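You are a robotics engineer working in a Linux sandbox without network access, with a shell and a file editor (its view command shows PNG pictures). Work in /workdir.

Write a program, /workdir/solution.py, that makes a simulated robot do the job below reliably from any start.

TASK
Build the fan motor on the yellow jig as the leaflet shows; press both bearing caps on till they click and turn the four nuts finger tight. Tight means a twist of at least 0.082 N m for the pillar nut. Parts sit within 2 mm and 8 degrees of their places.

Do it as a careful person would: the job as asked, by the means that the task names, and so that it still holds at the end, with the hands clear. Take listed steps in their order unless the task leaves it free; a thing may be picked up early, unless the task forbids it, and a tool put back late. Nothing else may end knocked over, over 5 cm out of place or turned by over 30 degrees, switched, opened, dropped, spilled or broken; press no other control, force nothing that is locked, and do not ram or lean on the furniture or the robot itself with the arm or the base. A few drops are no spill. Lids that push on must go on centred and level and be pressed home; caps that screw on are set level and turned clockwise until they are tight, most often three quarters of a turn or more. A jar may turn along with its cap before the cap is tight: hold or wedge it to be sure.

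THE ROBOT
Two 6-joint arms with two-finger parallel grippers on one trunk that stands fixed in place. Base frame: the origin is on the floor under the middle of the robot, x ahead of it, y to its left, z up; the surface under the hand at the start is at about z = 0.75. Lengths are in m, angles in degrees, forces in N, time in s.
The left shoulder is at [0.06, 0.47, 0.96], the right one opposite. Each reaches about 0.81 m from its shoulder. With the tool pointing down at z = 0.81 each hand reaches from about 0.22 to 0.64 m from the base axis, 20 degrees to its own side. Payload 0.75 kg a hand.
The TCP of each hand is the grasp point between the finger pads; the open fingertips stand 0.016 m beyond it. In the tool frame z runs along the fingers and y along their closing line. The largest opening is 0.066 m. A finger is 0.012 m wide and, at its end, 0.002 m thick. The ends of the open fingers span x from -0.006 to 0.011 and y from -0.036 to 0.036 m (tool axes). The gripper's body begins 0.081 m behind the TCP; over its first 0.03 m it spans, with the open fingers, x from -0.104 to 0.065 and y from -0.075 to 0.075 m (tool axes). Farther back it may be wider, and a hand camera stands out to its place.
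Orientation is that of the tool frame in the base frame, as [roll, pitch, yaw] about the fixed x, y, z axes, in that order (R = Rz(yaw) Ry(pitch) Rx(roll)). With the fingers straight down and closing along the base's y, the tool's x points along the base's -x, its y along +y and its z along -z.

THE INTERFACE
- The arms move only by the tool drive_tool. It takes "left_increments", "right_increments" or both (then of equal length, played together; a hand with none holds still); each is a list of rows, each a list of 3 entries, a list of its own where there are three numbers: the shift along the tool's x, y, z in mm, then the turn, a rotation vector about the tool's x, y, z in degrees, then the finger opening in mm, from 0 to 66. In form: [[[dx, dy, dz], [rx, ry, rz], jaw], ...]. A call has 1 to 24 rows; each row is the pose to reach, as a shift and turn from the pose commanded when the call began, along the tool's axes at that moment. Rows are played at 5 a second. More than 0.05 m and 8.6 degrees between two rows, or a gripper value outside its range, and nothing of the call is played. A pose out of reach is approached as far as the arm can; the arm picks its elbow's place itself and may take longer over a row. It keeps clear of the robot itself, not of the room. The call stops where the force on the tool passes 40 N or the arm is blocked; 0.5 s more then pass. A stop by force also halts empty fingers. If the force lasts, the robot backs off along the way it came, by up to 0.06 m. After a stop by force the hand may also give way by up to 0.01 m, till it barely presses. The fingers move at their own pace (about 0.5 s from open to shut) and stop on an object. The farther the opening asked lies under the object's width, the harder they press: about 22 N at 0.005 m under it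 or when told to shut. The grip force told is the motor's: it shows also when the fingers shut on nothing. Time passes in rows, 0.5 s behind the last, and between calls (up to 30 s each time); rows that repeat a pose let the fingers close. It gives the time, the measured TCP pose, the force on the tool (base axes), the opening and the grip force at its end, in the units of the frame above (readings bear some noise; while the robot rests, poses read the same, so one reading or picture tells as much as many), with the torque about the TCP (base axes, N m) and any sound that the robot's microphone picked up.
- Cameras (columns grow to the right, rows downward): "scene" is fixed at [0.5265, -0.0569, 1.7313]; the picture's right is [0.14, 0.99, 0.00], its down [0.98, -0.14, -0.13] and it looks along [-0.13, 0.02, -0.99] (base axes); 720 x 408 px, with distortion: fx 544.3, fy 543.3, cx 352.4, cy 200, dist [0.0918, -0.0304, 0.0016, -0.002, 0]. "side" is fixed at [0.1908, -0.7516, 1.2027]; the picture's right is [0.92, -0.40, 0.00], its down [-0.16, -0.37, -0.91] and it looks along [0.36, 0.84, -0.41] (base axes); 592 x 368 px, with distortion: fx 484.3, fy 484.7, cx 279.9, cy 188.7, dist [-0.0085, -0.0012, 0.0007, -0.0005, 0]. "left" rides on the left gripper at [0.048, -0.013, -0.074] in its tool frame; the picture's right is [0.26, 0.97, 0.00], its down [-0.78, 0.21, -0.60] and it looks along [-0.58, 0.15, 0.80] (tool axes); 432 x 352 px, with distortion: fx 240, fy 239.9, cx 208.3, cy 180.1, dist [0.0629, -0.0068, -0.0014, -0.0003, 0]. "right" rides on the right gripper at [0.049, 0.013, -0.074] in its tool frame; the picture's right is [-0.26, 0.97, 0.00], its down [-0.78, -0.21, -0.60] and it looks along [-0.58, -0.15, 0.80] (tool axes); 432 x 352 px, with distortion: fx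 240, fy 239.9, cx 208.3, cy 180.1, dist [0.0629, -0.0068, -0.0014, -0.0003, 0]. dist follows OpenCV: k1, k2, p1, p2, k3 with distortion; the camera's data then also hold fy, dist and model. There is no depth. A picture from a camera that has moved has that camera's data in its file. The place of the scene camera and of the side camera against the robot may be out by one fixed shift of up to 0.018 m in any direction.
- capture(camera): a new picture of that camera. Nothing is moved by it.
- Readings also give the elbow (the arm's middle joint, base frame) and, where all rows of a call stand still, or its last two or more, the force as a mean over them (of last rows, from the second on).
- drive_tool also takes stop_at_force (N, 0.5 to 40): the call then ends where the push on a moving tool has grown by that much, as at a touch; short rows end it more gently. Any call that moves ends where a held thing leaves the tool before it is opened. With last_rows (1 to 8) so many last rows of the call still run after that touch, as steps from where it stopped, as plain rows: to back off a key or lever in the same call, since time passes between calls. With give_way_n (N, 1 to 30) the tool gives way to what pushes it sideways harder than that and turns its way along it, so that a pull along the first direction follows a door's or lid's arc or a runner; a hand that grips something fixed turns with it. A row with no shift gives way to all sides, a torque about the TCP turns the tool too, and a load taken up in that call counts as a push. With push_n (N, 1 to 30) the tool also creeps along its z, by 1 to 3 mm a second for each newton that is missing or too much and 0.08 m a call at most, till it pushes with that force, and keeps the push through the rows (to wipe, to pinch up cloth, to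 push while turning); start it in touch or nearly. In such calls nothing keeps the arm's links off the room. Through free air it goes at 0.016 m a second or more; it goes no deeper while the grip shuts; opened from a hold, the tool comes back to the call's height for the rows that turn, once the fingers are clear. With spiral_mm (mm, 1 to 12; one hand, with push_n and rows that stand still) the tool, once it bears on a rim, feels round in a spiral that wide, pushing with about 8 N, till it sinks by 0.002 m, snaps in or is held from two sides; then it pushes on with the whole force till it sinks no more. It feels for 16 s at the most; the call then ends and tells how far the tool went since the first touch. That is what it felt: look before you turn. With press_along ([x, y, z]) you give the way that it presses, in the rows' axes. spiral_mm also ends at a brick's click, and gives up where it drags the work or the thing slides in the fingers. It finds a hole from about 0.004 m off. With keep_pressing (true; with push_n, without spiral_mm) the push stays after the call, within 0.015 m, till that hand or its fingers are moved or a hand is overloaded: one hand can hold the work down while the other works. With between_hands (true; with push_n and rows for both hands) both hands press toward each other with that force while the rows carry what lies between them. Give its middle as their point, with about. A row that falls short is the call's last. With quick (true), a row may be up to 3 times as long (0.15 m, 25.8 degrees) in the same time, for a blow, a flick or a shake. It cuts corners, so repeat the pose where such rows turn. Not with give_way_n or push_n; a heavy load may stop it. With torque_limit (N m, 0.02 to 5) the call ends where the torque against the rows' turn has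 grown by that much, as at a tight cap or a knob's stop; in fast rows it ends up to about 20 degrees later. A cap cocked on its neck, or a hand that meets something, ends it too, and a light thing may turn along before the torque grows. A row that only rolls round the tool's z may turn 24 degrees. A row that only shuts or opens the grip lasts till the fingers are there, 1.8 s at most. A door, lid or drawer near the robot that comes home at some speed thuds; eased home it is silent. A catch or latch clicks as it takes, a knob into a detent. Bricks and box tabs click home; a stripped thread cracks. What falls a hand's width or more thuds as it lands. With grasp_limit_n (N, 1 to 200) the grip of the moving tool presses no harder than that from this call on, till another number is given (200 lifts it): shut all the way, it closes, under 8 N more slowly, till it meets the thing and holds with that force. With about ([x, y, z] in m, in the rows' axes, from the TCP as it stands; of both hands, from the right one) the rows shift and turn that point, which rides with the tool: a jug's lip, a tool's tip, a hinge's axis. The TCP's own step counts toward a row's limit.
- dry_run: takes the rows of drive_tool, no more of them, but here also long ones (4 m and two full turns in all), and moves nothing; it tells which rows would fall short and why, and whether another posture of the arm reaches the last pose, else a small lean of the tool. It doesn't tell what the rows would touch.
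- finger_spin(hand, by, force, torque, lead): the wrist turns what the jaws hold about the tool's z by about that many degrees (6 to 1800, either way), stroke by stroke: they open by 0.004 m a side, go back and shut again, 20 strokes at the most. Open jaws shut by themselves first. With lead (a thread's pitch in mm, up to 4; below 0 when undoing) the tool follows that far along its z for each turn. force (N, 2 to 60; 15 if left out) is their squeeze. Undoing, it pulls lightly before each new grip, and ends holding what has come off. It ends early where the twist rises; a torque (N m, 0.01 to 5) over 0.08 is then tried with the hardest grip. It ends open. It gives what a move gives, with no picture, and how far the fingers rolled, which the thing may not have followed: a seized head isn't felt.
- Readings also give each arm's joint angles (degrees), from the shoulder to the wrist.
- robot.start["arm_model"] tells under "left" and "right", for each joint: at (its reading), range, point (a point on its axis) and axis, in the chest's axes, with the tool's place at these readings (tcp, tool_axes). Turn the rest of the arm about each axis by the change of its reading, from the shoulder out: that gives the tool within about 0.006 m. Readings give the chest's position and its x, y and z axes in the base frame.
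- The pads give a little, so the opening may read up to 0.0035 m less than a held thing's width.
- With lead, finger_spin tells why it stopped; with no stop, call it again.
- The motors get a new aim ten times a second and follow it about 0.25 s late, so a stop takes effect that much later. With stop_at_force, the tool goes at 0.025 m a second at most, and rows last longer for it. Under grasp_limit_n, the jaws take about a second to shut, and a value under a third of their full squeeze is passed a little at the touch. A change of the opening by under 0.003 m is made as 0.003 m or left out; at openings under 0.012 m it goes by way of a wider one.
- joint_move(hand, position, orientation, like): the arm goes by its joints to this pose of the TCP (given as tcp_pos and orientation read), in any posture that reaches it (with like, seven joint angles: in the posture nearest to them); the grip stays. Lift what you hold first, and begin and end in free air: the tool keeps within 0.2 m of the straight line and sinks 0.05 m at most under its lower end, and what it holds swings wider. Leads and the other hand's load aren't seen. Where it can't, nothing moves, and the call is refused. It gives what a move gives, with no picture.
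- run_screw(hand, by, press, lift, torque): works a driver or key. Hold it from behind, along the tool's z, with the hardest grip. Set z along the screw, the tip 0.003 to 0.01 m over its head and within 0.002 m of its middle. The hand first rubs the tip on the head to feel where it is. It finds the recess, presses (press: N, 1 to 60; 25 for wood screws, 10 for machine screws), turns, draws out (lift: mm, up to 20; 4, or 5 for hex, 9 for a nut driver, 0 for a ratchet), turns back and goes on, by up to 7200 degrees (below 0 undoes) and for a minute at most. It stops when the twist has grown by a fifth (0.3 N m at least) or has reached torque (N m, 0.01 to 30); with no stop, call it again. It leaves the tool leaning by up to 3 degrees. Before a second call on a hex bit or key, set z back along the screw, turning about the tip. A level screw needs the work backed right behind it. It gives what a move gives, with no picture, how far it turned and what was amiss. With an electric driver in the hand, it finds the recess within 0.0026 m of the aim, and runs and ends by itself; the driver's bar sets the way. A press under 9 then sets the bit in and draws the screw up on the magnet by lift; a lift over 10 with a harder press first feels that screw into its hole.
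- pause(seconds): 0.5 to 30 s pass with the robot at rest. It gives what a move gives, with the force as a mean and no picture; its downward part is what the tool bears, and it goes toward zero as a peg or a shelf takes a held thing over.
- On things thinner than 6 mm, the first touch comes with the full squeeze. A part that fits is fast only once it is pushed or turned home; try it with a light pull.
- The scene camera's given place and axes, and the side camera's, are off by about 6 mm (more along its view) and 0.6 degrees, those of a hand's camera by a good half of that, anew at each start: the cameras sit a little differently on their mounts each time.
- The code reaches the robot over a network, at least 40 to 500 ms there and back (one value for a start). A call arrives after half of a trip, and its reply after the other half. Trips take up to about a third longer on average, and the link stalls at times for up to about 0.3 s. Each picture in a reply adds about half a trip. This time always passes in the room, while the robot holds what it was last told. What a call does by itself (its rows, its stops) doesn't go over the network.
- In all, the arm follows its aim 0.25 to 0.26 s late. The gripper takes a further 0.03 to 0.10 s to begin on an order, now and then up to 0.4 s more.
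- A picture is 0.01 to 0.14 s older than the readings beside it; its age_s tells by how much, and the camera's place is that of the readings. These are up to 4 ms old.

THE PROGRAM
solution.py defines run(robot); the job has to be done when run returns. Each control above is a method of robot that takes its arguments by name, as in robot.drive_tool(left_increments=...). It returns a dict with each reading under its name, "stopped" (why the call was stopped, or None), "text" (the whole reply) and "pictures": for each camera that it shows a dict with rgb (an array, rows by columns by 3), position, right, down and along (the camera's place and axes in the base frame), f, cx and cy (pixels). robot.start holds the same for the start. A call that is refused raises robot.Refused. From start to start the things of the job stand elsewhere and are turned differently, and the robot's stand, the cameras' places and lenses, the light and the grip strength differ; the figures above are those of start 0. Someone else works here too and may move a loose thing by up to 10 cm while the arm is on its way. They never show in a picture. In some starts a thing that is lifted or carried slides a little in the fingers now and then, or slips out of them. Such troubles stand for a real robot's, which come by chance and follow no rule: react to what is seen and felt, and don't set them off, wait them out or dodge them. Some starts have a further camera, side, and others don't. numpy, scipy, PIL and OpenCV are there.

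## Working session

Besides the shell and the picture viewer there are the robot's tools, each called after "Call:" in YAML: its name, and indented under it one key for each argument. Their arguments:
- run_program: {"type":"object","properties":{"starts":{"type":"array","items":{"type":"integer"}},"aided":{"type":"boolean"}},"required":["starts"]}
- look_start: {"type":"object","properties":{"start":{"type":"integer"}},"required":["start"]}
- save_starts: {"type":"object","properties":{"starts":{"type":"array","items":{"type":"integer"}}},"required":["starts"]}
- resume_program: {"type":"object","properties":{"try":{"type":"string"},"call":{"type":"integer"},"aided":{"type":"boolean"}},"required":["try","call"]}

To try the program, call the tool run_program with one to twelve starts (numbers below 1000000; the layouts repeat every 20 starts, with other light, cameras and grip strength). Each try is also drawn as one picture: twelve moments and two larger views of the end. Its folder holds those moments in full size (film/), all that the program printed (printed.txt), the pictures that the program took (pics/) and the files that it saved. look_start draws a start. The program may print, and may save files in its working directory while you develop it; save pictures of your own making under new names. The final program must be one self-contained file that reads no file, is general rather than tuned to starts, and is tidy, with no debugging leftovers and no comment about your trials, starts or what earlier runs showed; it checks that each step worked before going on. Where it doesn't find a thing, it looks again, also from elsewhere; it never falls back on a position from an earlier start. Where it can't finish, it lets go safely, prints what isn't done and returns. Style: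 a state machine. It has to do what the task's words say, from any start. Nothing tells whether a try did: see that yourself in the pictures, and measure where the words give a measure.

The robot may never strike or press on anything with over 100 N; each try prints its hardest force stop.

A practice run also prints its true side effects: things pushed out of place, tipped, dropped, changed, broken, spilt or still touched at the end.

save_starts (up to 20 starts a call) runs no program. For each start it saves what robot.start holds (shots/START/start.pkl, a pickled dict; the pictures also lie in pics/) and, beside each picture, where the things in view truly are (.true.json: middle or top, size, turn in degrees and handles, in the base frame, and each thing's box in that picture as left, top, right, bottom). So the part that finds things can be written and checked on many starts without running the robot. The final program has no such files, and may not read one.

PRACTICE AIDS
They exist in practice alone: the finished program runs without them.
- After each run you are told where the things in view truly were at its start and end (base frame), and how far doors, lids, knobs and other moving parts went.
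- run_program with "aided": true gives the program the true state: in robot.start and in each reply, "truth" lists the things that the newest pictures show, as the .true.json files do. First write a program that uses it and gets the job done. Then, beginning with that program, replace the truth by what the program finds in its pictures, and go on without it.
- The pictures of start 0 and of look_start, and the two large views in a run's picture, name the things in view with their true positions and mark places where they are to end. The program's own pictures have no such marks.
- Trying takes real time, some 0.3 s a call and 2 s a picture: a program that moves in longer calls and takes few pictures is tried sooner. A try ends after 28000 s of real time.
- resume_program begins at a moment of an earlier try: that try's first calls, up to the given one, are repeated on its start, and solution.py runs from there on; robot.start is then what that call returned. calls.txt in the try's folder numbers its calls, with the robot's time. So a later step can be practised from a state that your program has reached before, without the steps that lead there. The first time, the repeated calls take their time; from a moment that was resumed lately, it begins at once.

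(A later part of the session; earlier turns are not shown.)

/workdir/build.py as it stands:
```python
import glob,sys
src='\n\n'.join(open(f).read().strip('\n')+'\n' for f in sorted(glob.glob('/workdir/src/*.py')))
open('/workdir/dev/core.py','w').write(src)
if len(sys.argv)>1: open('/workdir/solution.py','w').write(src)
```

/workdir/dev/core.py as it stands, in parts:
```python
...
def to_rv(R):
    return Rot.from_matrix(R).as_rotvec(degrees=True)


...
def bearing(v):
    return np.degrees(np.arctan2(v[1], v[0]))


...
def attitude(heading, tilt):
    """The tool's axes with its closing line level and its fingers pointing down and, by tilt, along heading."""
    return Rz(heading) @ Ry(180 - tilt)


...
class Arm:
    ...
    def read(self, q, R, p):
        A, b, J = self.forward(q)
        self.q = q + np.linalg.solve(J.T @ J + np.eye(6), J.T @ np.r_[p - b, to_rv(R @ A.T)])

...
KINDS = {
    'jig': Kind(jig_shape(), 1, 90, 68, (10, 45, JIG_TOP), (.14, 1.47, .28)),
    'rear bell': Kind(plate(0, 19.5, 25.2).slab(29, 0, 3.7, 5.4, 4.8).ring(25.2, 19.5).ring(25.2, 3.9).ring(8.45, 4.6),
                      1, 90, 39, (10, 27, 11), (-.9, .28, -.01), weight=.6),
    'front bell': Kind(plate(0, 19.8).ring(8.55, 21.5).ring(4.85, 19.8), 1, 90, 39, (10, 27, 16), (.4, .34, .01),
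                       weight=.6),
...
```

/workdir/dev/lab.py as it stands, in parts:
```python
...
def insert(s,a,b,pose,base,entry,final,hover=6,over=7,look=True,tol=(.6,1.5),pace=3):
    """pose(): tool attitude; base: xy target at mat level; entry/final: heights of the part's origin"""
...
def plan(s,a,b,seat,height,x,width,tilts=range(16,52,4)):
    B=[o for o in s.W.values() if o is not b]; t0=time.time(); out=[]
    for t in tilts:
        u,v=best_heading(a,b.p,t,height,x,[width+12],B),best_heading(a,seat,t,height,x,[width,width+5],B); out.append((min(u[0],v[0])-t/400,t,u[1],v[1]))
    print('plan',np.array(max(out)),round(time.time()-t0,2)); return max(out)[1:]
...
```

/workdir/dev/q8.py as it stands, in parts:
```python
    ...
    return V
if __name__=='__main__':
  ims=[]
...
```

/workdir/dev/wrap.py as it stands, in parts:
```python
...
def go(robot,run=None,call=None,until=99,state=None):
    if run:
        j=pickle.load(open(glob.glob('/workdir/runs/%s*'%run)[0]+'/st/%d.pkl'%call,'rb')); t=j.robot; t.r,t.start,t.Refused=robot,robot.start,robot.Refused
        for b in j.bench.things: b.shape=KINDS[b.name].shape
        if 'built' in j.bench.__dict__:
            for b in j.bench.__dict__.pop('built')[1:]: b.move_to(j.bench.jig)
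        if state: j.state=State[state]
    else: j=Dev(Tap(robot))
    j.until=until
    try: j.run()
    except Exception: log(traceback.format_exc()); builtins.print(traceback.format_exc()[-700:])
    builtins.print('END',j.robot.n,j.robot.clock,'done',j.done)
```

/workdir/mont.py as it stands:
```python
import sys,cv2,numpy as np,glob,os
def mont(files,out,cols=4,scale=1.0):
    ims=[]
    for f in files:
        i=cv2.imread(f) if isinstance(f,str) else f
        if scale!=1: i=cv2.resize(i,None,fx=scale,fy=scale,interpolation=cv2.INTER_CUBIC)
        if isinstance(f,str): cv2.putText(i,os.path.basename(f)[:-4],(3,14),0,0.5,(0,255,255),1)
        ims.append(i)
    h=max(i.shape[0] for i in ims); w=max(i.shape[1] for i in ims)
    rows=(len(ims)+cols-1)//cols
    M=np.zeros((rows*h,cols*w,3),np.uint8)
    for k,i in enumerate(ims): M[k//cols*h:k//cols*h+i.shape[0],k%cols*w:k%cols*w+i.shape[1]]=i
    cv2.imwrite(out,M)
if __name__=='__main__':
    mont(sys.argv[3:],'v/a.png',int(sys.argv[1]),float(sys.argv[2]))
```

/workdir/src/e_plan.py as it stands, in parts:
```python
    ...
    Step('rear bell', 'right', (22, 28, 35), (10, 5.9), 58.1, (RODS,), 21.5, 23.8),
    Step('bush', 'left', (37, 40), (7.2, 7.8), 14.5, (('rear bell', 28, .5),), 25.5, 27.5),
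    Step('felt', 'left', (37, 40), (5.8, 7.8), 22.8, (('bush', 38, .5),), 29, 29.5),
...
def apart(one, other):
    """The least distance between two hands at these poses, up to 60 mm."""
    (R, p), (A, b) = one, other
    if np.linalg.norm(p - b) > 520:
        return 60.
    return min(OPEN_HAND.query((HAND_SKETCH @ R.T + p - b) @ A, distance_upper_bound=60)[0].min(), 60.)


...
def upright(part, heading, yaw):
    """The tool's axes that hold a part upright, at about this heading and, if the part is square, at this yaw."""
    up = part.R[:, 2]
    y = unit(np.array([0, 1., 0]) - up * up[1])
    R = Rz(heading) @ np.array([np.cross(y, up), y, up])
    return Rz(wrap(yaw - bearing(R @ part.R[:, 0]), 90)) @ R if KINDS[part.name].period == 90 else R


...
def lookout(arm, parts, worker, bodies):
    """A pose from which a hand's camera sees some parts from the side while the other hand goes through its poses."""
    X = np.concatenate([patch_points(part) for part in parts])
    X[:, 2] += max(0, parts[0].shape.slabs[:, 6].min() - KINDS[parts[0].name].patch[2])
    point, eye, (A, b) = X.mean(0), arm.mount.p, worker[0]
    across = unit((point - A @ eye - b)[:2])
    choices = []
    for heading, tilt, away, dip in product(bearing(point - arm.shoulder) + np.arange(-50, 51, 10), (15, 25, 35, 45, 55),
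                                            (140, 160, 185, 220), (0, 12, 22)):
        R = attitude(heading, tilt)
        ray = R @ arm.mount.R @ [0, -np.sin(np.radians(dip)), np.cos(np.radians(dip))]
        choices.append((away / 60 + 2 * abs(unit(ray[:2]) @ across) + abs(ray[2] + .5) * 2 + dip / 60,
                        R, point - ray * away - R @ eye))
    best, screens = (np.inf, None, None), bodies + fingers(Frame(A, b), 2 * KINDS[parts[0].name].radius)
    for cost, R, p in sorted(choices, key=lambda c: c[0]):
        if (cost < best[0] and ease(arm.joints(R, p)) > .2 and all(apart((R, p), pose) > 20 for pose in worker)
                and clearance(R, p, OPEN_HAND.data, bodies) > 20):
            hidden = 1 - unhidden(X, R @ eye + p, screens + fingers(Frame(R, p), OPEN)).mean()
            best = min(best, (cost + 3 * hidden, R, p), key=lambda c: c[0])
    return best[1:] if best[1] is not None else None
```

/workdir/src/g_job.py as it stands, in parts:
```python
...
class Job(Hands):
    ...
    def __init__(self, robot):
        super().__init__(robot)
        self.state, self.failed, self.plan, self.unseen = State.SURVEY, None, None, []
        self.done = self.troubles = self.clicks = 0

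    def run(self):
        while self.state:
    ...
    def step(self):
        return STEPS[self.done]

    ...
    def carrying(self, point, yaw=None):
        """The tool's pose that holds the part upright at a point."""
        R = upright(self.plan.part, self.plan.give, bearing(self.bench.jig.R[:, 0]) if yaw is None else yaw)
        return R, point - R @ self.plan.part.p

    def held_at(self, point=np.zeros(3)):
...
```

Call:
run_program:
  starts: [8,44,42,41]

```text
start 8: the program ran to its end; ended at 166 s after 120 calls; force stops 0; side effects: none; picture: runs/047_start8/film.png
truly, at the start (base frame, m): rear end bell middle [0.475, 0.075, 0.768], turned -90.0 degrees; front end bell middle [0.475, -0.195, 0.769], turned -90.0 degrees; stator middle [0.585, 0.075, 0.778], turned -90.0 degrees; armature middle [0.595, 0.165, 0.825], turned -90.0 degrees; nylon spacer middle [0.595, 0.215, 0.764], turned -90.0 degrees; shaft bush middle [0.455, 0.155, 0.763], turned -90.0 degrees; felt ring middle [0.455, 0.208, 0.762], turned -90.0 degrees; shaft bush middle [0.455, -0.275, 0.763], turned -90.0 degrees; felt ring middle [0.455, -0.328, 0.762], turned -90.0 degrees; fibre washer middle [0.57, -0.175, 0.769], turned -90.0 degrees; fibre washer middle [0.57, -0.223, 0.769], turned -90.0 degrees; fibre washer middle [0.57, -0.271, 0.769], turned -90.0 degrees; fibre washer middle [0.57, -0.319, 0.769], turned -90.0 degrees; bearing cap middle [0.515, 0.175, 0.764], turned -90.0 degrees; bearing cap middle [0.515, -0.295, 0.764], turned -90.0 degrees; pillar nut middle [0.62, -0.175, 0.769], turned -90.0 degrees
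truly, at the end (base frame, m): rear end bell middle [0.52, -0.059, 0.792], turned -89.0 degrees; front end bell middle [0.475, -0.195, 0.769], turned -90.0 degrees; stator middle [0.585, 0.075, 0.778], turned -90.0 degrees; armature middle [0.595, 0.165, 0.825], turned -90.0 degrees; nylon spacer middle [0.595, 0.215, 0.764], turned -90.0 degrees; shaft bush middle [0.52, -0.06, 0.791], turned -75.0 degrees; felt ring middle [0.455, 0.208, 0.762], turned -90.0 degrees; shaft bush middle [0.455, -0.275, 0.763], turned -90.0 degrees; felt ring middle [0.455, -0.328, 0.762], turned -90.0 degrees; fibre washer middle [0.57, -0.175, 0.769], turned -90.0 degrees; fibre washer middle [0.57, -0.223, 0.769], turned -90.0 degrees; fibre washer middle [0.57, -0.271, 0.769], turned -90.0 degrees; fibre washer middle [0.57, -0.319, 0.769], turned -90.0 degrees; bearing cap middle [0.515, 0.175, 0.764], turned -90.0 degrees; bearing cap middle [0.515, -0.295, 0.764], turned -90.0 degrees; pillar nut middle [0.62, -0.175, 0.769], turned -90.0 degrees
END 120 165.5 done 2

start 44: the program ran to its end; ended at 152 s after 81 calls; force stops 0; side effects: none; picture: runs/047_start44/film.png
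truly, at the start (base frame, m): rear end bell middle [0.475, 0.075, 0.768], turned -90.0 degrees; front end bell middle [0.475, -0.195, 0.769], turned -90.0 degrees; stator middle [0.585, 0.075, 0.778], turned -90.0 degrees; armature middle [0.595, 0.165, 0.825], turned -90.0 degrees; nylon spacer middle [0.595, 0.215, 0.764], turned -90.0 degrees; shaft bush middle [0.455, 0.155, 0.763], turned -90.0 degrees; felt ring middle [0.455, 0.208, 0.762], turned -90.0 degrees; shaft bush middle [0.455, -0.275, 0.763], turned -90.0 degrees; felt ring middle [0.455, -0.328, 0.762], turned -90.0 degrees; fibre washer middle [0.57, -0.175, 0.769], turned -90.0 degrees; fibre washer middle [0.57, -0.223, 0.769], turned -90.0 degrees; fibre washer middle [0.57, -0.271, 0.769], turned -90.0 degrees; fibre washer middle [0.57, -0.319, 0.769], turned -90.0 degrees; bearing cap middle [0.515, 0.175, 0.764], turned -90.0 degrees; bearing cap middle [0.515, -0.295, 0.764], turned -90.0 degrees; pillar nut middle [0.62, -0.175, 0.769], turned -90.0 degrees
truly, at the end (base frame, m): rear end bell middle [0.521, -0.06, 0.792], turned -90.0 degrees; front end bell middle [0.475, -0.195, 0.769], turned -90.0 degrees; stator middle [0.585, 0.075, 0.778], turned -90.0 degrees; armature middle [0.595, 0.165, 0.825], turned -90.0 degrees; nylon spacer middle [0.595, 0.215, 0.764], turned -90.0 degrees; shaft bush middle [0.521, -0.06, 0.791], turned -70.0 degrees; felt ring middle [0.455, 0.208, 0.762], turned -90.0 degrees; shaft bush middle [0.455, -0.275, 0.763], turned -90.0 degrees; felt ring middle [0.455, -0.328, 0.762], turned -90.0 degrees; fibre washer middle [0.57, -0.175, 0.769], turned -90.0 degrees; fibre washer middle [0.57, -0.223, 0.769], turned -90.0 degrees; fibre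 washer middle [0.57, -0.271, 0.769], turned -90.0 degrees; fibre washer middle [0.57, -0.319, 0.769], turned -90.0 degrees; bearing cap middle [0.515, 0.175, 0.764], turned -90.0 degrees; bearing cap middle [0.515, -0.295, 0.764], turned -90.0 degrees; pillar nut middle [0.62, -0.175, 0.769], turned -90.0 degrees
END 81 150.6 done 2

start 42: the program ran to its end; ended at 154 s after 90 calls; force stops 0; side effects: none; picture: runs/047_start42/film.png
truly, at the start (base frame, m): rear end bell middle [0.475, 0.075, 0.768], turned -90.0 degrees; front end bell middle [0.475, -0.195, 0.769], turned -90.0 degrees; stator middle [0.585, 0.075, 0.778], turned -90.0 degrees; armature middle [0.595, 0.165, 0.825], turned -90.0 degrees; nylon spacer middle [0.595, 0.215, 0.764], turned -90.0 degrees; shaft bush middle [0.455, 0.155, 0.763], turned -90.0 degrees; felt ring middle [0.455, 0.208, 0.762], turned -90.0 degrees; shaft bush middle [0.455, -0.275, 0.763], turned -90.0 degrees; felt ring middle [0.455, -0.328, 0.762], turned -90.0 degrees; fibre washer middle [0.57, -0.175, 0.769], turned -90.0 degrees; fibre washer middle [0.57, -0.223, 0.769], turned -90.0 degrees; fibre washer middle [0.57, -0.271, 0.769], turned -90.0 degrees; fibre washer middle [0.57, -0.319, 0.769], turned -90.0 degrees; bearing cap middle [0.515, 0.175, 0.764], turned -90.0 degrees; bearing cap middle [0.515, -0.295, 0.764], turned -90.0 degrees; pillar nut middle [0.62, -0.175, 0.769], turned -90.0 degrees
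truly, at the end (base frame, m): rear end bell middle [0.52, -0.061, 0.792], turned -90.0 degrees; front end bell middle [0.475, -0.195, 0.769], turned -90.0 degrees; stator middle [0.585, 0.075, 0.778], turned -90.0 degrees; armature middle [0.595, 0.165, 0.825], turned -90.0 degrees; nylon spacer middle [0.595, 0.215, 0.764], turned -90.0 degrees; shaft bush middle [0.521, -0.061, 0.791], turned -71.0 degrees; felt ring middle [0.455, 0.208, 0.762], turned -90.0 degrees; shaft bush middle [0.455, -0.275, 0.763], turned -90.0 degrees; felt ring middle [0.455, -0.328, 0.762], turned -90.0 degrees; fibre washer middle [0.57, -0.175, 0.769], turned -90.0 degrees; fibre washer middle [0.57, -0.223, 0.769], turned -90.0 degrees; fibre washer middle [0.57, -0.271, 0.769], turned -90.0 degrees; fibre washer middle [0.57, -0.319, 0.769], turned -90.0 degrees; bearing cap middle [0.515, 0.175, 0.764], turned -90.0 degrees; bearing cap middle [0.515, -0.295, 0.764], turned -90.0 degrees; pillar nut middle [0.62, -0.175, 0.769], turned -90.0 degrees
END 90 153.7 done 2

start 41: the program ran to its end; ended at 156 s after 88 calls; force stops 0; side effects: none; picture: runs/047_start41/film.png
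truly, at the start (base frame, m): rear end bell middle [0.475, 0.075, 0.768], turned -90.0 degrees; front end bell middle [0.475, -0.195, 0.769], turned -90.0 degrees; stator middle [0.585, 0.075, 0.778], turned -90.0 degrees; armature middle [0.595, 0.165, 0.825], turned -90.0 degrees; nylon spacer middle [0.595, 0.215, 0.764], turned -90.0 degrees; shaft bush middle [0.455, 0.155, 0.763], turned -90.0 degrees; felt ring middle [0.455, 0.208, 0.762], turned -90.0 degrees; shaft bush middle [0.455, -0.275, 0.763], turned -90.0 degrees; felt ring middle [0.455, -0.328, 0.762], turned -90.0 degrees; fibre washer middle [0.57, -0.175, 0.769], turned -90.0 degrees; fibre washer middle [0.57, -0.223, 0.769], turned -90.0 degrees; fibre washer middle [0.57, -0.271, 0.769], turned -90.0 degrees; fibre washer middle [0.57, -0.319, 0.769], turned -90.0 degrees; bearing cap middle [0.515, 0.175, 0.764], turned -90.0 degrees; bearing cap middle [0.515, -0.295, 0.764], turned -90.0 degrees; pillar nut middle [0.62, -0.175, 0.769], turned -90.0 degrees
truly, at the end (base frame, m): rear end bell middle [0.521, -0.06, 0.792], turned -90.0 degrees; front end bell middle [0.475, -0.195, 0.769], turned -90.0 degrees; stator middle [0.585, 0.075, 0.778], turned -90.0 degrees; armature middle [0.595, 0.165, 0.825], turned -90.0 degrees; nylon spacer middle [0.595, 0.215, 0.764], turned -90.0 degrees; shaft bush middle [0.521, -0.06, 0.791], turned -99.0 degrees; felt ring middle [0.455, 0.208, 0.762], turned -90.0 degrees; shaft bush middle [0.455, -0.275, 0.763], turned -90.0 degrees; felt ring middle [0.455, -0.328, 0.762], turned -90.0 degrees; fibre washer middle [0.57, -0.175, 0.769], turned -90.0 degrees; fibre washer middle [0.57, -0.223, 0.769], turned -90.0 degrees; fibre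 washer middle [0.57, -0.271, 0.769], turned -90.0 degrees; fibre washer middle [0.57, -0.319, 0.769], turned -90.0 degrees; bearing cap middle [0.515, 0.175, 0.764], turned -90.0 degrees; bearing cap middle [0.515, -0.295, 0.764], turned -90.0 degrees; pillar nut middle [0.62, -0.175, 0.769], turned -90.0 degrees
END 88 155.0 done 2
```

```bash
cd /workdir; cat > dev/brief.py <<'E'
"""compact view of a log: brief.py run [from [to]]"""
import sys,re,glob
def short(l):
    l=l.strip(); l=re.sub(r'\s+',' ',l); l=l.replace('[ ','[').replace(' ]',']').replace('-0. ','0 ').replace('-0.]','0]'); l=re.sub(r'(\d)\.([ \]])',r'\1\2',l)
    return l.replace('moved ','mv').replace('sur ','').replace(' see ',' ')
if __name__=='__main__':
  a=int(sys.argv[2]) if len(sys.argv)>2 else 0; b=int(sys.argv[3]) if len(sys.argv)>3 else 1e9; n=0
  for l in open(glob.glob('/workdir/runs/'+sys.argv[1].replace('_','_start')+'/log.txt')[0]):
    m=re.match(r'\s*(!! )?(\d+) ',l); n=int(m.group(2)) if m else n
    if a<=n<=b: print(short(l)[:230])
E
python3 dev/brief.py 047_8; for s in 44 42 41; do python3 dev/brief.py 047_$s | grep -E ' [lr] 0\.|map|>>>|FIND' | cut -c1-90 | head -40| awk 'NR<5||/map|>>>|FIND/'; done
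```

```text
0 t=0 SURVEY 0 rear bell
11 l 0.93/332 [-3.1 -0.2 0] 0.3 r 0.92/603 [0.1 -0.3 0.4] 0.1
15 l 0.82/1678 [0.6 3.5 -1.9] 1.0 r 0.75/650 [0.2 -0.8 -0.3] 0.2
map [513.05 -54.32 755.1] 1.6 [530.11 -52.05 755.1] [113.01 305.21] missing ['front bell'] [('felt', 455, -326), ('felt', 441, 213), ('cap', 514, -290), ('armature', 583, 173), ('rear bell', 464, 80), ('cap', 501, 181), ('stator',
15 t=25 CHOOSE 0 rear bell
15 t=25 FIND 0 rear bell
19 l 0.82/2176 [0 -0.4 0.1] 0.1 r 0.79/1454 [-0.2 0.2 -0.3] 0.1
map [513.05 -54.32 755.1] 1.6 [530.11 -52.05 755.1] [113.01 305.21] missing [] [('felt', 455, -326), ('felt', 441, 213), ('cap', 514, -290), ('armature', 583, 173), ('rear bell', 464, 80), ('cap', 501, 181), ('stator', 574, 83), (
19 t=40 CHOOSE 0 rear bell
plan 1.00 left [464.17 79.62 755.1] 22 2 0 [356 0 747.1]
19 t=40 PICK 0 rear bell
21 l 0.76/2204 [0.2 -0.1 -0.7] 0.3 | rear bell 0.78 0.39 1232 mv[-0.1 0 0.6] [0 0 0] at [-49 134 0.6] [0 0 2]
24 settle l 3 [-0.76 -0.9 -0.32]
27 l 0.72/2158 [0 0 -0.2] 0.0 | rear bell 0.74 0.21 1259 mv[0.2 0.1 -0.1] [0 0 0] at [-50.4 132.9 30.6] [0 0 2]
27 t=52 HAND_OVER 0 rear bell
29 l 0.76/2414 [-0.2 1.1 -0.1] 0.2 | rear bell 0.78 0.17 1259 mv[0.1 -0.1 -0.1] [0 0 0] at [-157.8 55.1 3.8] [0 0 0]
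34 l 0.77/2269 [-0.1 0.1 0.1] 0.0 | rear bell 0.85 0.40 981 mv[0.4 0 -0.3] [0 0 0] at [-156.5 53.1 -7.3] [0 0 0]
34 t=63 CHOOSE 0 rear bell
plan 1.00 right [356.54 -1.22 747.84] 22 0 2 None
34 t=63 PICK 0 rear bell
37 r 0.78/2819 [-0.4 1 -0.3] 0.1 | rear bell 0.83 0.20 1240 mv[0.2 0 0] [0 0 0] at [-156.4 53.1 -7.3] [0 0 -1]
40 settle r 3 [-0.37 0.27 -0.51]
43 r 0.81/2583 [0.1 -0.2 0.3] 0.0 | rear bell 0.83 0.16 1283 mv[0 0 -0.2] [0 0 0] at [-156.2 53.6 23.8] [0 0 -1]
43 t=80 FIT 0 rear bell
47 l 0.75/2111 [0.2 0.5 -0.1] 0.3 r 0.76/2293 [-0.2 0.1 -0.5] 0.1 | rear bell 0.76 0.13 1567 mv[0 0 0.1] [0 0 0] at [-0.9 -1.3 109.6] [0 0 2]
51 settle r 4 [-0.04 0.28 1.37]
53 l 0.76/2049 [-0.1 -0.2 0] 0.0 r 0.74/2252 [0.1 0 0.3] 0.1 | rear bell 0.77 0.14 1499 mv[0 0 0] [0 0 0] at [0.1 -0.2 100.2] [0 0 2]
54 sink 11.9 [-0.29 1.19 -10.8] F [0.3 0.2 1.2]
58 t=106 CHECK 0 rear bell
60 l 0.76/2102 [-0.2 -0.3 -0.2] 0.0 r 0.82/2400 [-0.3 -0.3 0.4] 0.2 | rear bell 0.82 0.18 1410 mv[0.8 -0.3 0.4] [0 0 0] at [0.8 -0.3 24.2] [0 0 1]
60 t=106 NEXT 0 rear bell
>>> step 1 is done: rear bell
60 t=106 CHOOSE 1 bush
plan 0.25 left [441.83 159.3 755.1] 37 -80 -48 None
60 t=106 PICK 1 bush
62 l 0.78/1749 [-0.5 0.5 0.1] 0.1 | bush 0.71 0.25 196 mv[-0.4 0.1 0] [0 0 0] at [-71.6 213.7 0] [0 0 0]
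67 settle l 5 [-0.05 -0.22 0.1]
70 l 0.79/1359 [-0.1 -0.2 0] 0.1 | bush 0.73 0.14 160 mv[0.2 0.1 -0.4] [0 1 0] at [-74.2 214.9 28] [1 1 0]
70 t=118 FIT 1 bush
75 l 0.82/1936 [0.3 -0.9 0.3] 0.3 r 0.82/2088 [0 -0.4 -0.5] 0.6 | bush 0.67 0.13 230 mv[0.2 0 -0.3] [0 -1 0] at [-0.4 -0.6 111.2] [-1 0 31]
84 settle l 9 [-0.46 -0.47 0.44]
86 l 0.74/1525 [0.1 -0.2 0.1] 0.1 r 0.79/1655 [0.1 0 -0.1] 0.0 | bush 0.65 0.20 168 mv[-0.4 -0.1 -0.1] [0 -2 0] at [0.4 -1.4 32.5] [-1 -1 32]
97 settle l 11 [0.73 -0.08 0.35]
99 l 0.74/1466 [-0.1 0.2 -0.7] 0.0 r 0.80/1626 [-0.4 0 0] 0.0 | bush 0.54 0.10 148 mv[-0.2 0 0.2] [0 0 0] at [1.5 -0.3 31.6] [0 0 32]
112 settle l 13 [-1.03 0.07 -0.65]
114 l 0.48/1501 [0.4 0.1 0.3] 0.0 r 0.69/1673 [0.7 -0.2 0] 0.1 | bush 0.61 0.18 169 mv[-0.3 0 0.1] [0 -2 0] at [0.2 -0.6 32.6] [-1 -1 32]
115 sink 7.1 [0.63 -0.4 -4.77] F [0.3 -1 3]
118 t=165 CHECK 1 bush
120 l 0.73/2929 [0.1 -0.7 0.8] 0.4 r 0.77/2076 [0.2 -0.1 -0.1] 0.1 | bush 0.72 0.24 182 mv[-0.6 0.2 0.7] [1 -1 0] at [0.1 -0.1 28.2] [1 -1 2]
120 t=165 NEXT 1 bush
>>> step 2 is done: bush
11 l 0.78/548 [1.3 0.3 1.4] 0.3 r 0.85/648 [-1.6 0.1 -0.5] 0.1
15 l 0.77/1617 [1.6 0.4 -5.1] 0.9 r 0.78/1179 [-1.2 -2 -1.6] 0.7
map [515.22 -59.56 754.87] -1.3 [531.94 -57.17 754.87] [112.51 305.58] missing [] [('felt'
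17 l 0.71/2197 [-0.7 -1.1 -1.7] 0.5 | rear bell 0.79 0.41 1260 mv[-0.1 0.1 0.6] [0 0 0] at
>>> step 1 is done: rear bell
>>> step 2 is done: bush
11 l 0.89/469 [-3.3 -0.7 -0.3] 0.2 r 0.74/598 [3.1 -0.2 0.7] 0.2
15 l 0.81/1571 [0 4.9 -2.1] 1.0 r 0.78/958 [1 1.8 -1.5] 0.4
map [521.31 -55.98 756.92] 1.8 [538.14 -52.75 756.92] [112.36 304.5] missing ['spacer'] [(
15 t=28 FIND 0 rear bell
map [521.31 -55.98 756.92] 1.8 [538.14 -52.75 756.92] [112.36 304.5] missing [] [('felt', 
>>> step 1 is done: rear bell
>>> step 2 is done: bush
11 l 0.91/520 [-1 0.2 0.2] 0.1 r 0.74/557 [-1.3 0.2 -0.2] 0.1
15 l 0.80/1629 [0.3 2.3 -2.5] 0.5 r 0.73/1198 [-0.3 0 -0.2] 0.9
map [510.87 -55.5 755.75] 0.2 [527.57 -52.92 755.75] [111.72 303.41] missing ['washer'] [(
15 t=27 FIND 0 rear bell
map [510.87 -55.5 755.75] 0.2 [527.57 -52.92 755.75] [111.72 303.41] missing [] [('felt', 
>>> step 1 is done: rear bell
>>> step 2 is done: bush
```

```bash
cd /workdir; grep -c REFUSED runs/04[1-7]*/trace.txt; awk '$1>=70 && $1<=100' runs/047_start8/trace.txt | cut -c1-190; python3 mont.py 1 1 runs/047_start8/see/0114.jpg
```

```text
runs/041_start9/trace.txt:0
runs/042_start9/trace.txt:0
runs/043_start9/trace.txt:0
runs/044_start41/trace.txt:0
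runs/044_start42/trace.txt:0
runs/044_start43/trace.txt:0
runs/044_start44/trace.txt:0
runs/044_start45/trace.txt:0
runs/044_start46/trace.txt:0
runs/044_start47/trace.txt:0
runs/044_start8/trace.txt:0
runs/046_start42/trace.txt:0
runs/046_start44/trace.txt:0
runs/046_start47/trace.txt:0
runs/046_start8/trace.txt:0
runs/047_start41/trace.txt:0
runs/047_start42/trace.txt:0
runs/047_start44/trace.txt:0
runs/047_start8/trace.txt:8
71 drive r 24 125.2 [ 514.5 -117.   843.7] [25.6, 43.7, 0.0, 74.4, 47.7, 55.6, -98.5] [-1.8, -0.1, 1.0] 0.05 0.066
72 drive r 1 126.1 [ 514.5 -116.9  843.6] [25.6, 43.7, 0.0, 74.4, 47.8, 55.6, -98.5] [0.7, 1.3, 0.8] 0.09 0.066
73 drive l 19 130.5 [509.4 -68.5 897.1] [50.7, 53.0, 0.0, 45.4, -3.2, 41.3, 0.9] [-6.0, 8.5, 0.0] -0.03 0.0132
76 drive l 9 133.7 [509.2 -69.3 828.3] [50.9, 58.5, 0.0, 47.6, -4.4, 34.6, 2.0] [-0.8, 0.4, 1.5] -0.03 0.0132
77 joint l 0 134.7 [509.3 -69.1 824.8] [50.6, 59.0, 0.0, 47.2, -2.3, 34.7, 0.7] [-5.4, 8.2, 0.6] -0.02 0.0132
78 joint l 0 135.5 [509.4 -70.3 816.8] [50.9, 59.7, 0.0, 47.8, -4.5, 33.0, 2.3] [1.4, -1.8, 2.1] 0.05 0.0132
79 joint l 0 136.4 [510.6 -70.  828.9] [50.6, 58.9, 0.0, 46.8, -2.5, 35.0, 0.8] [0.1, -0.7, -3.0] -0.03 0.0132
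80 joint l 0 137.3 [510.2 -70.  819.6] [50.8, 59.4, 0.0, 47.8, -4.1, 33.0, 2.0] [1.3, -0.1, 1.8] -0.01 0.0132
81 joint l 0 138.2 [510.8 -69.2 827.8] [50.5, 58.9, 0.0, 47.0, -2.2, 34.7, 0.7] [0.7, -0.1, -3.6] 0.02 0.0132
82 joint l 0 139.1 [510.8 -70.  819.1] [50.7, 59.5, 0.0, 47.6, -3.9, 33.2, 1.8] [0.8, -1.5, 2.1] -0.01 0.0132
83 joint l 0 140.0 [510.3 -69.8 827.2] [50.5, 58.9, 0.0, 46.9, -2.1, 34.8, 0.6] [0.1, -1.4, -2.4] 0.02 0.0132
84 joint l 0 140.8 [509.4 -70.4 818.4] [50.9, 59.6, 0.0, 47.4, -4.5, 33.5, 2.3] [1.7, -1.2, 1.5] 0.01 0.0132
87 joint l 0 142.5 [510.9 -68.1 824. ] [50.4, 60.1, 0.0, 44.6, -1.8, 37.6, 0.3] [-5.9, 6.9, 0.6] -0.01 0.0132
88 joint l 0 143.4 [510.9 -69.  817. ] [50.7, 60.8, 0.0, 44.6, -3.7, 36.8, 1.6] [0.2, -2.0, 2.2] 0.01 0.0132
89 joint_move REFUSED it found no way there; nothing moved
90 drive l 1 144.3 [510.8 -68.7 827.2] [50.4, 59.7, 0.0, 44.8, -1.9, 37.5, 0.5] [0.7, -0.6, -3.2] -0.04 0.0132
91 joint l 0 145.2 [509.8 -69.3 815.9] [50.9, 60.9, 0.0, 44.6, -4.1, 36.8, 2.0] [0.3, 0.5, 1.5] 0.02 0.0132
92 joint l 0 146.1 [511.3 -69.8 827.8] [50.4, 60.2, 0.0, 43.6, -1.9, 38.5, 0.8] [-0.2, -0.1, -2.8] -0.01 0.0132
93 joint_move REFUSED it found no way there; nothing moved
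94 drive l 1 147.0 [509.4 -68.7 818.1] [50.9, 60.4, 0.0, 45.3, -4.1, 36.5, 2.2] [1.6, -1.5, 1.3] 0.02 0.0132
95 joint l 0 147.9 [512.2 -70.6 830.3] [50.4, 60.2, 0.0, 43.3, -1.8, 38.5, 0.5] [0.2, -0.8, -3.3] -0.03 0.0132
96 joint_move REFUSED it found no way there; nothing moved
97 drive l 1 148.9 [511.3 -69.6 817.9] [50.7, 60.8, 0.0, 44.5, -3.8, 36.6, 1.7] [0.2, -0.3, 2.1] -0.03 0.0132
100 joint_move REFUSED it found no way there; nothing moved
```

View /workdir/v/a.png

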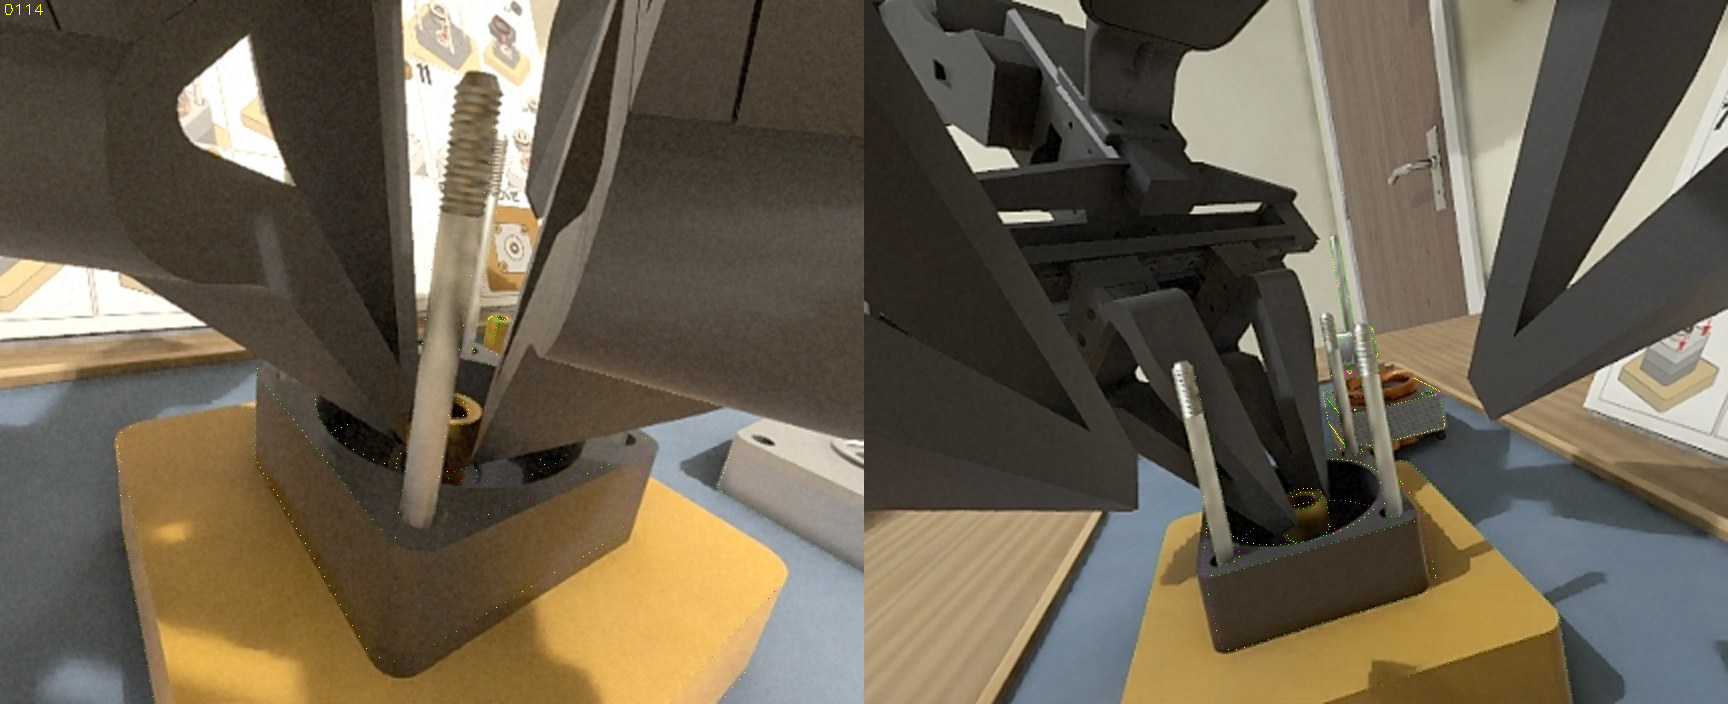

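```bash
cd /workdir; python3 - <<'E'
s=open('src/e_plan.py').read()
s=s.replace("all(apart((R, p), pose) > 20 for pose in worker)","all(apart((R, p), pose) > 28 for pose in worker)")
s=s.replace("(('rear bell', 28, .5),)","(('rear bell', 28, .7),)")
open('src/e_plan.py','w').write(s)
s=open('src/g_job.py').read()
s=s.replace('''        """The tool's pose that holds the part upright at a point."""
        R = upright(self.plan.part, self.plan.give, bearing(self.bench.jig.R[:, 0]) if yaw is None else yaw)
        return R, point - R @ self.plan.part.p
''','''        """The tool's pose that holds the part upright at a point. A small part may lean a little."""
        R = upright(self.plan.part, self.plan.give, bearing(self.bench.jig.R[:, 0]) if yaw is None else yaw)
        if KINDS[self.step.name].weight or np.linalg.norm(to_rv(R @ self.attitude.T)) > 3:
            self.attitude = R
        return self.attitude, point - self.attitude @ self.plan.part.p
''')
s=s.replace("        self.done = self.troubles = self.clicks = 0\n","        self.done = self.troubles = self.clicks = 0\n        self.attitude = np.eye(3)\n")
open('src/g_job.py','w').write(s)
E
python3 build.py; cd dev; python3 p1.py | cut -c1-200; df -h /workdir; du -sh /workdir/runs; free -m; cat > ../solution.py <<'E'
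import sys; sys.path.insert(0,'/workdir/dev')
from wrap import go
def run(robot): go(robot)
E
```

```text
 0 rear bell   1.00 left  at [475.  75. 758.] t22 take    0 give   -0 spot [368.   0. 750.] strain 0.00 0.1s strain 2.33
 0 rear bell   1.00 right at [368.   0. 750.] t22 take    0 give    0 spot None strain 0.00 0.0s strain 2.28 [('left', -89, 55, array([497.,  65., 862.]), '')] 0.2s
Filesystem      Size  Used Avail Use% Mounted on
/dev/vda        252G  2.7G   79G   4% /
1.2G	/workdir/runs
               total        used        free      shared  buff/cache   available
Mem:            3984         385        3324          13         500        3599
Swap:              0           0           0Traceback (most recent call last):
  File "/workdir/dev/p1.py", line 30, in <module>
    p.part.p=j.seat(j.step.rest); b.built.append(p.part)
                                  ^^^^^^^^^^^^^^
AttributeError: 'function' object has no attribute 'append'
```

```bash
cd /workdir/dev; sed -i 's/b.built.append(p.part)/p.part.move_to(b.jig)/' p1.py; python3 p1.py | cut -c1-200
```

```text
 0 rear bell   1.00 left  at [475.  75. 758.] t22 take    0 give   -0 spot [368.   0. 750.] strain 0.00 0.1s strain 2.33
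 0 rear bell   1.00 right at [368.   0. 750.] t22 take    0 give    0 spot None strain 0.00 0.0s strain 2.28 [('left', -89, 55, array([497.,  65., 862.]), '')] 0.2s
 1 bush        0.32 left  at [455. 155. 758.] t37 take  -75 give  -50 spot None strain 0.00 0.2s strain 1.94 [('right', 92, 45, array([ 514., -127.,  838.]), '')] 0.5s
 2 felt        0.26 left  at [455. 208. 758.] t37 take    5 give  -45 spot None strain 0.00 0.2s strain 1.81 [('right', 92, 45, array([ 507., -135.,  814.]), '')] 0.5s
 3 cap         0.35 left  at [515. 175. 758.] t37 take  -70 give  -45 spot None strain 0.00 0.2s strain 2.08 [('right', 92, 45, array([ 519., -137.,  888.]), '')] 0.5s
 4 stator      1.00 left  at [585.  75. 768.] t49 take    0 give   -0 spot [368.   0. 758.] strain 0.00 0.0s strain 3.19
 4 stator      1.00 right at [368.   0. 758.] t49 take    0 give    0 spot None strain 0.00 0.0s strain 2.68 [('left', -99, 35, array([518.,  60., 920.]), '')] 0.2s
 5 armature    0.94 left  at [595. 165. 792.] t48 take  -55 give  -65 spot None strain 0.00 0.0s strain 2.72 [('right', 32, 55, array([ 431., -102.,  887.]), '')] 0.2s
 6 spacer      0.84 left  at [595. 215. 758.] t41 take  -60 give  -50 spot None strain 0.00 0.1s strain 2.28 [('right', 92, 45, array([ 514., -127.,  954.]), '')] 0.5s
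 7 front bell  0.97 right at [ 475. -195.  758.] t28 take   -0 give    0 spot None strain 0.00 0.0s strain 2.01 [('left', -99, 45, array([527.,  53., 951.]), '')] 0.2s
 8 bush        0.80 right at [ 455. -275.  758.] t28 take   70 give   40 spot None strain 0.00 0.1s strain 1.69 [('left', -99, 55, array([534.,  19., 972.]), '')] 0.3s
 9 felt        0.86 right at [ 455. -328.  758.] t28 take  -25 give   40 spot None strain 0.00 0.2s strain 1.61 [('left', -69, 35, array([474.,  30., 964.]), '')] 0.3s
10 cap         0.72 right at [ 515. -295.  758.] t28 take  -15 give   40 spot None strain 0.00 0.2s strain 1.89 [('left', -99, 55, array([534.,  19., 953.]), '')] 0.3s
11 washer      0.78 right at [ 570. -319.  768.] t28 take   45 give   40 spot None strain 0.00 0.3s strain 2.07 [('left', -96, 55, array([552.,  42., 922.]), '')] 0.4s
12 washer      0.66 right at [ 570. -271.  768.] t22 take   20 give   75 spot None strain 0.00 0.2s strain 2.14 [('left', -89, 55, array([542.,  -2., 922.]), '')] 0.3s
13 washer      0.75 right at [ 570. -223.  768.] t22 take   25 give    5 spot None strain 0.00 0.2s strain 2.22 [('left', -9, 55, array([371., -38., 854.]), '')] 0.3s
14 washer      0.86 right at [ 570. -175.  768.] t22 take   30 give   40 spot None strain 0.00 0.2s strain 2.31 [('left', -102, 55, array([515.,  -4., 922.]), '')] 0.4s
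15 nut         0.25 right at [ 620. -319.  760.] t25 take    0 give   52 spot None strain 0.00 0.2s strain 2.26 [('left', -96, 55, array([552.,  42., 938.]), '')] 0.4s
     [('l', 25, (0, 0.0)), ('l', 30, (0, 0.0)), ('l', 35, (0, 0.0)), ('l', 40, (0, 0.0)), ('l', 45, (0, 0.0)), ('r', 25, (0, 0.0)), ('r', 30, (0, 0.0)), ('r', 35, (0, 0.0)), ('r', 40, (0, 0.0)), ('r',
16 nut         0.35 right at [ 620. -271.  760.] t25 take    0 give   99 spot None strain 0.00 0.3s strain 2.32 [('left', -89, 55, array([542.,  -2., 938.]), '')] 0.3s
     [('l', 25, (0, 0.0)), ('l', 30, (0, 0.0)), ('l', 35, (0, 0.0)), ('l', 40, (0, 0.0)), ('l', 45, (0, 0.0)), ('r', 25, (0, 0.0)), ('r', 30, (0, 0.0)), ('r', 35, (0, 0.0)), ('r', 40, (0, 0.0)), ('r',
17 nut         0.37 right at [ 620. -223.  760.] t25 take    0 give   35 spot None strain 0.00 0.4s strain 2.39 [('left', -99, 55, array([505.,  51., 907.]), '')] 0.5s
     [('l', 25, (0, 0.0)), ('l', 30, (0, 0.0)), ('l', 35, (0, 0.0)), ('l', 40, (0, 0.0)), ('l', 45, (0, 0.0)), ('r', 25, (0, 0.0)), ('r', 30, (0, 0.0)), ('r', 35, (0, 0.0)), ('r', 40, (0, 0.0)), ('r',
18 nut         0.60 right at [ 620. -175.  760.] t25 take    0 give  102 spot None strain 0.00 0.1s strain 2.47 [('left', -102, 55, array([515.,  -4., 938.]), '')] 0.3s
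     [('l', 25, (0, 0.0)), ('l', 30, (0, 0.0)), ('l', 35, (0, 0.0)), ('l', 40, (0, 0.0)), ('l', 45, (0, 0.0)), ('r', 25, (0, 0.0)), ('r', 30, (0, 0.0)), ('r', 35, (0, 0.0)), ('r', 40, (0, 0.0)), ('r',
```

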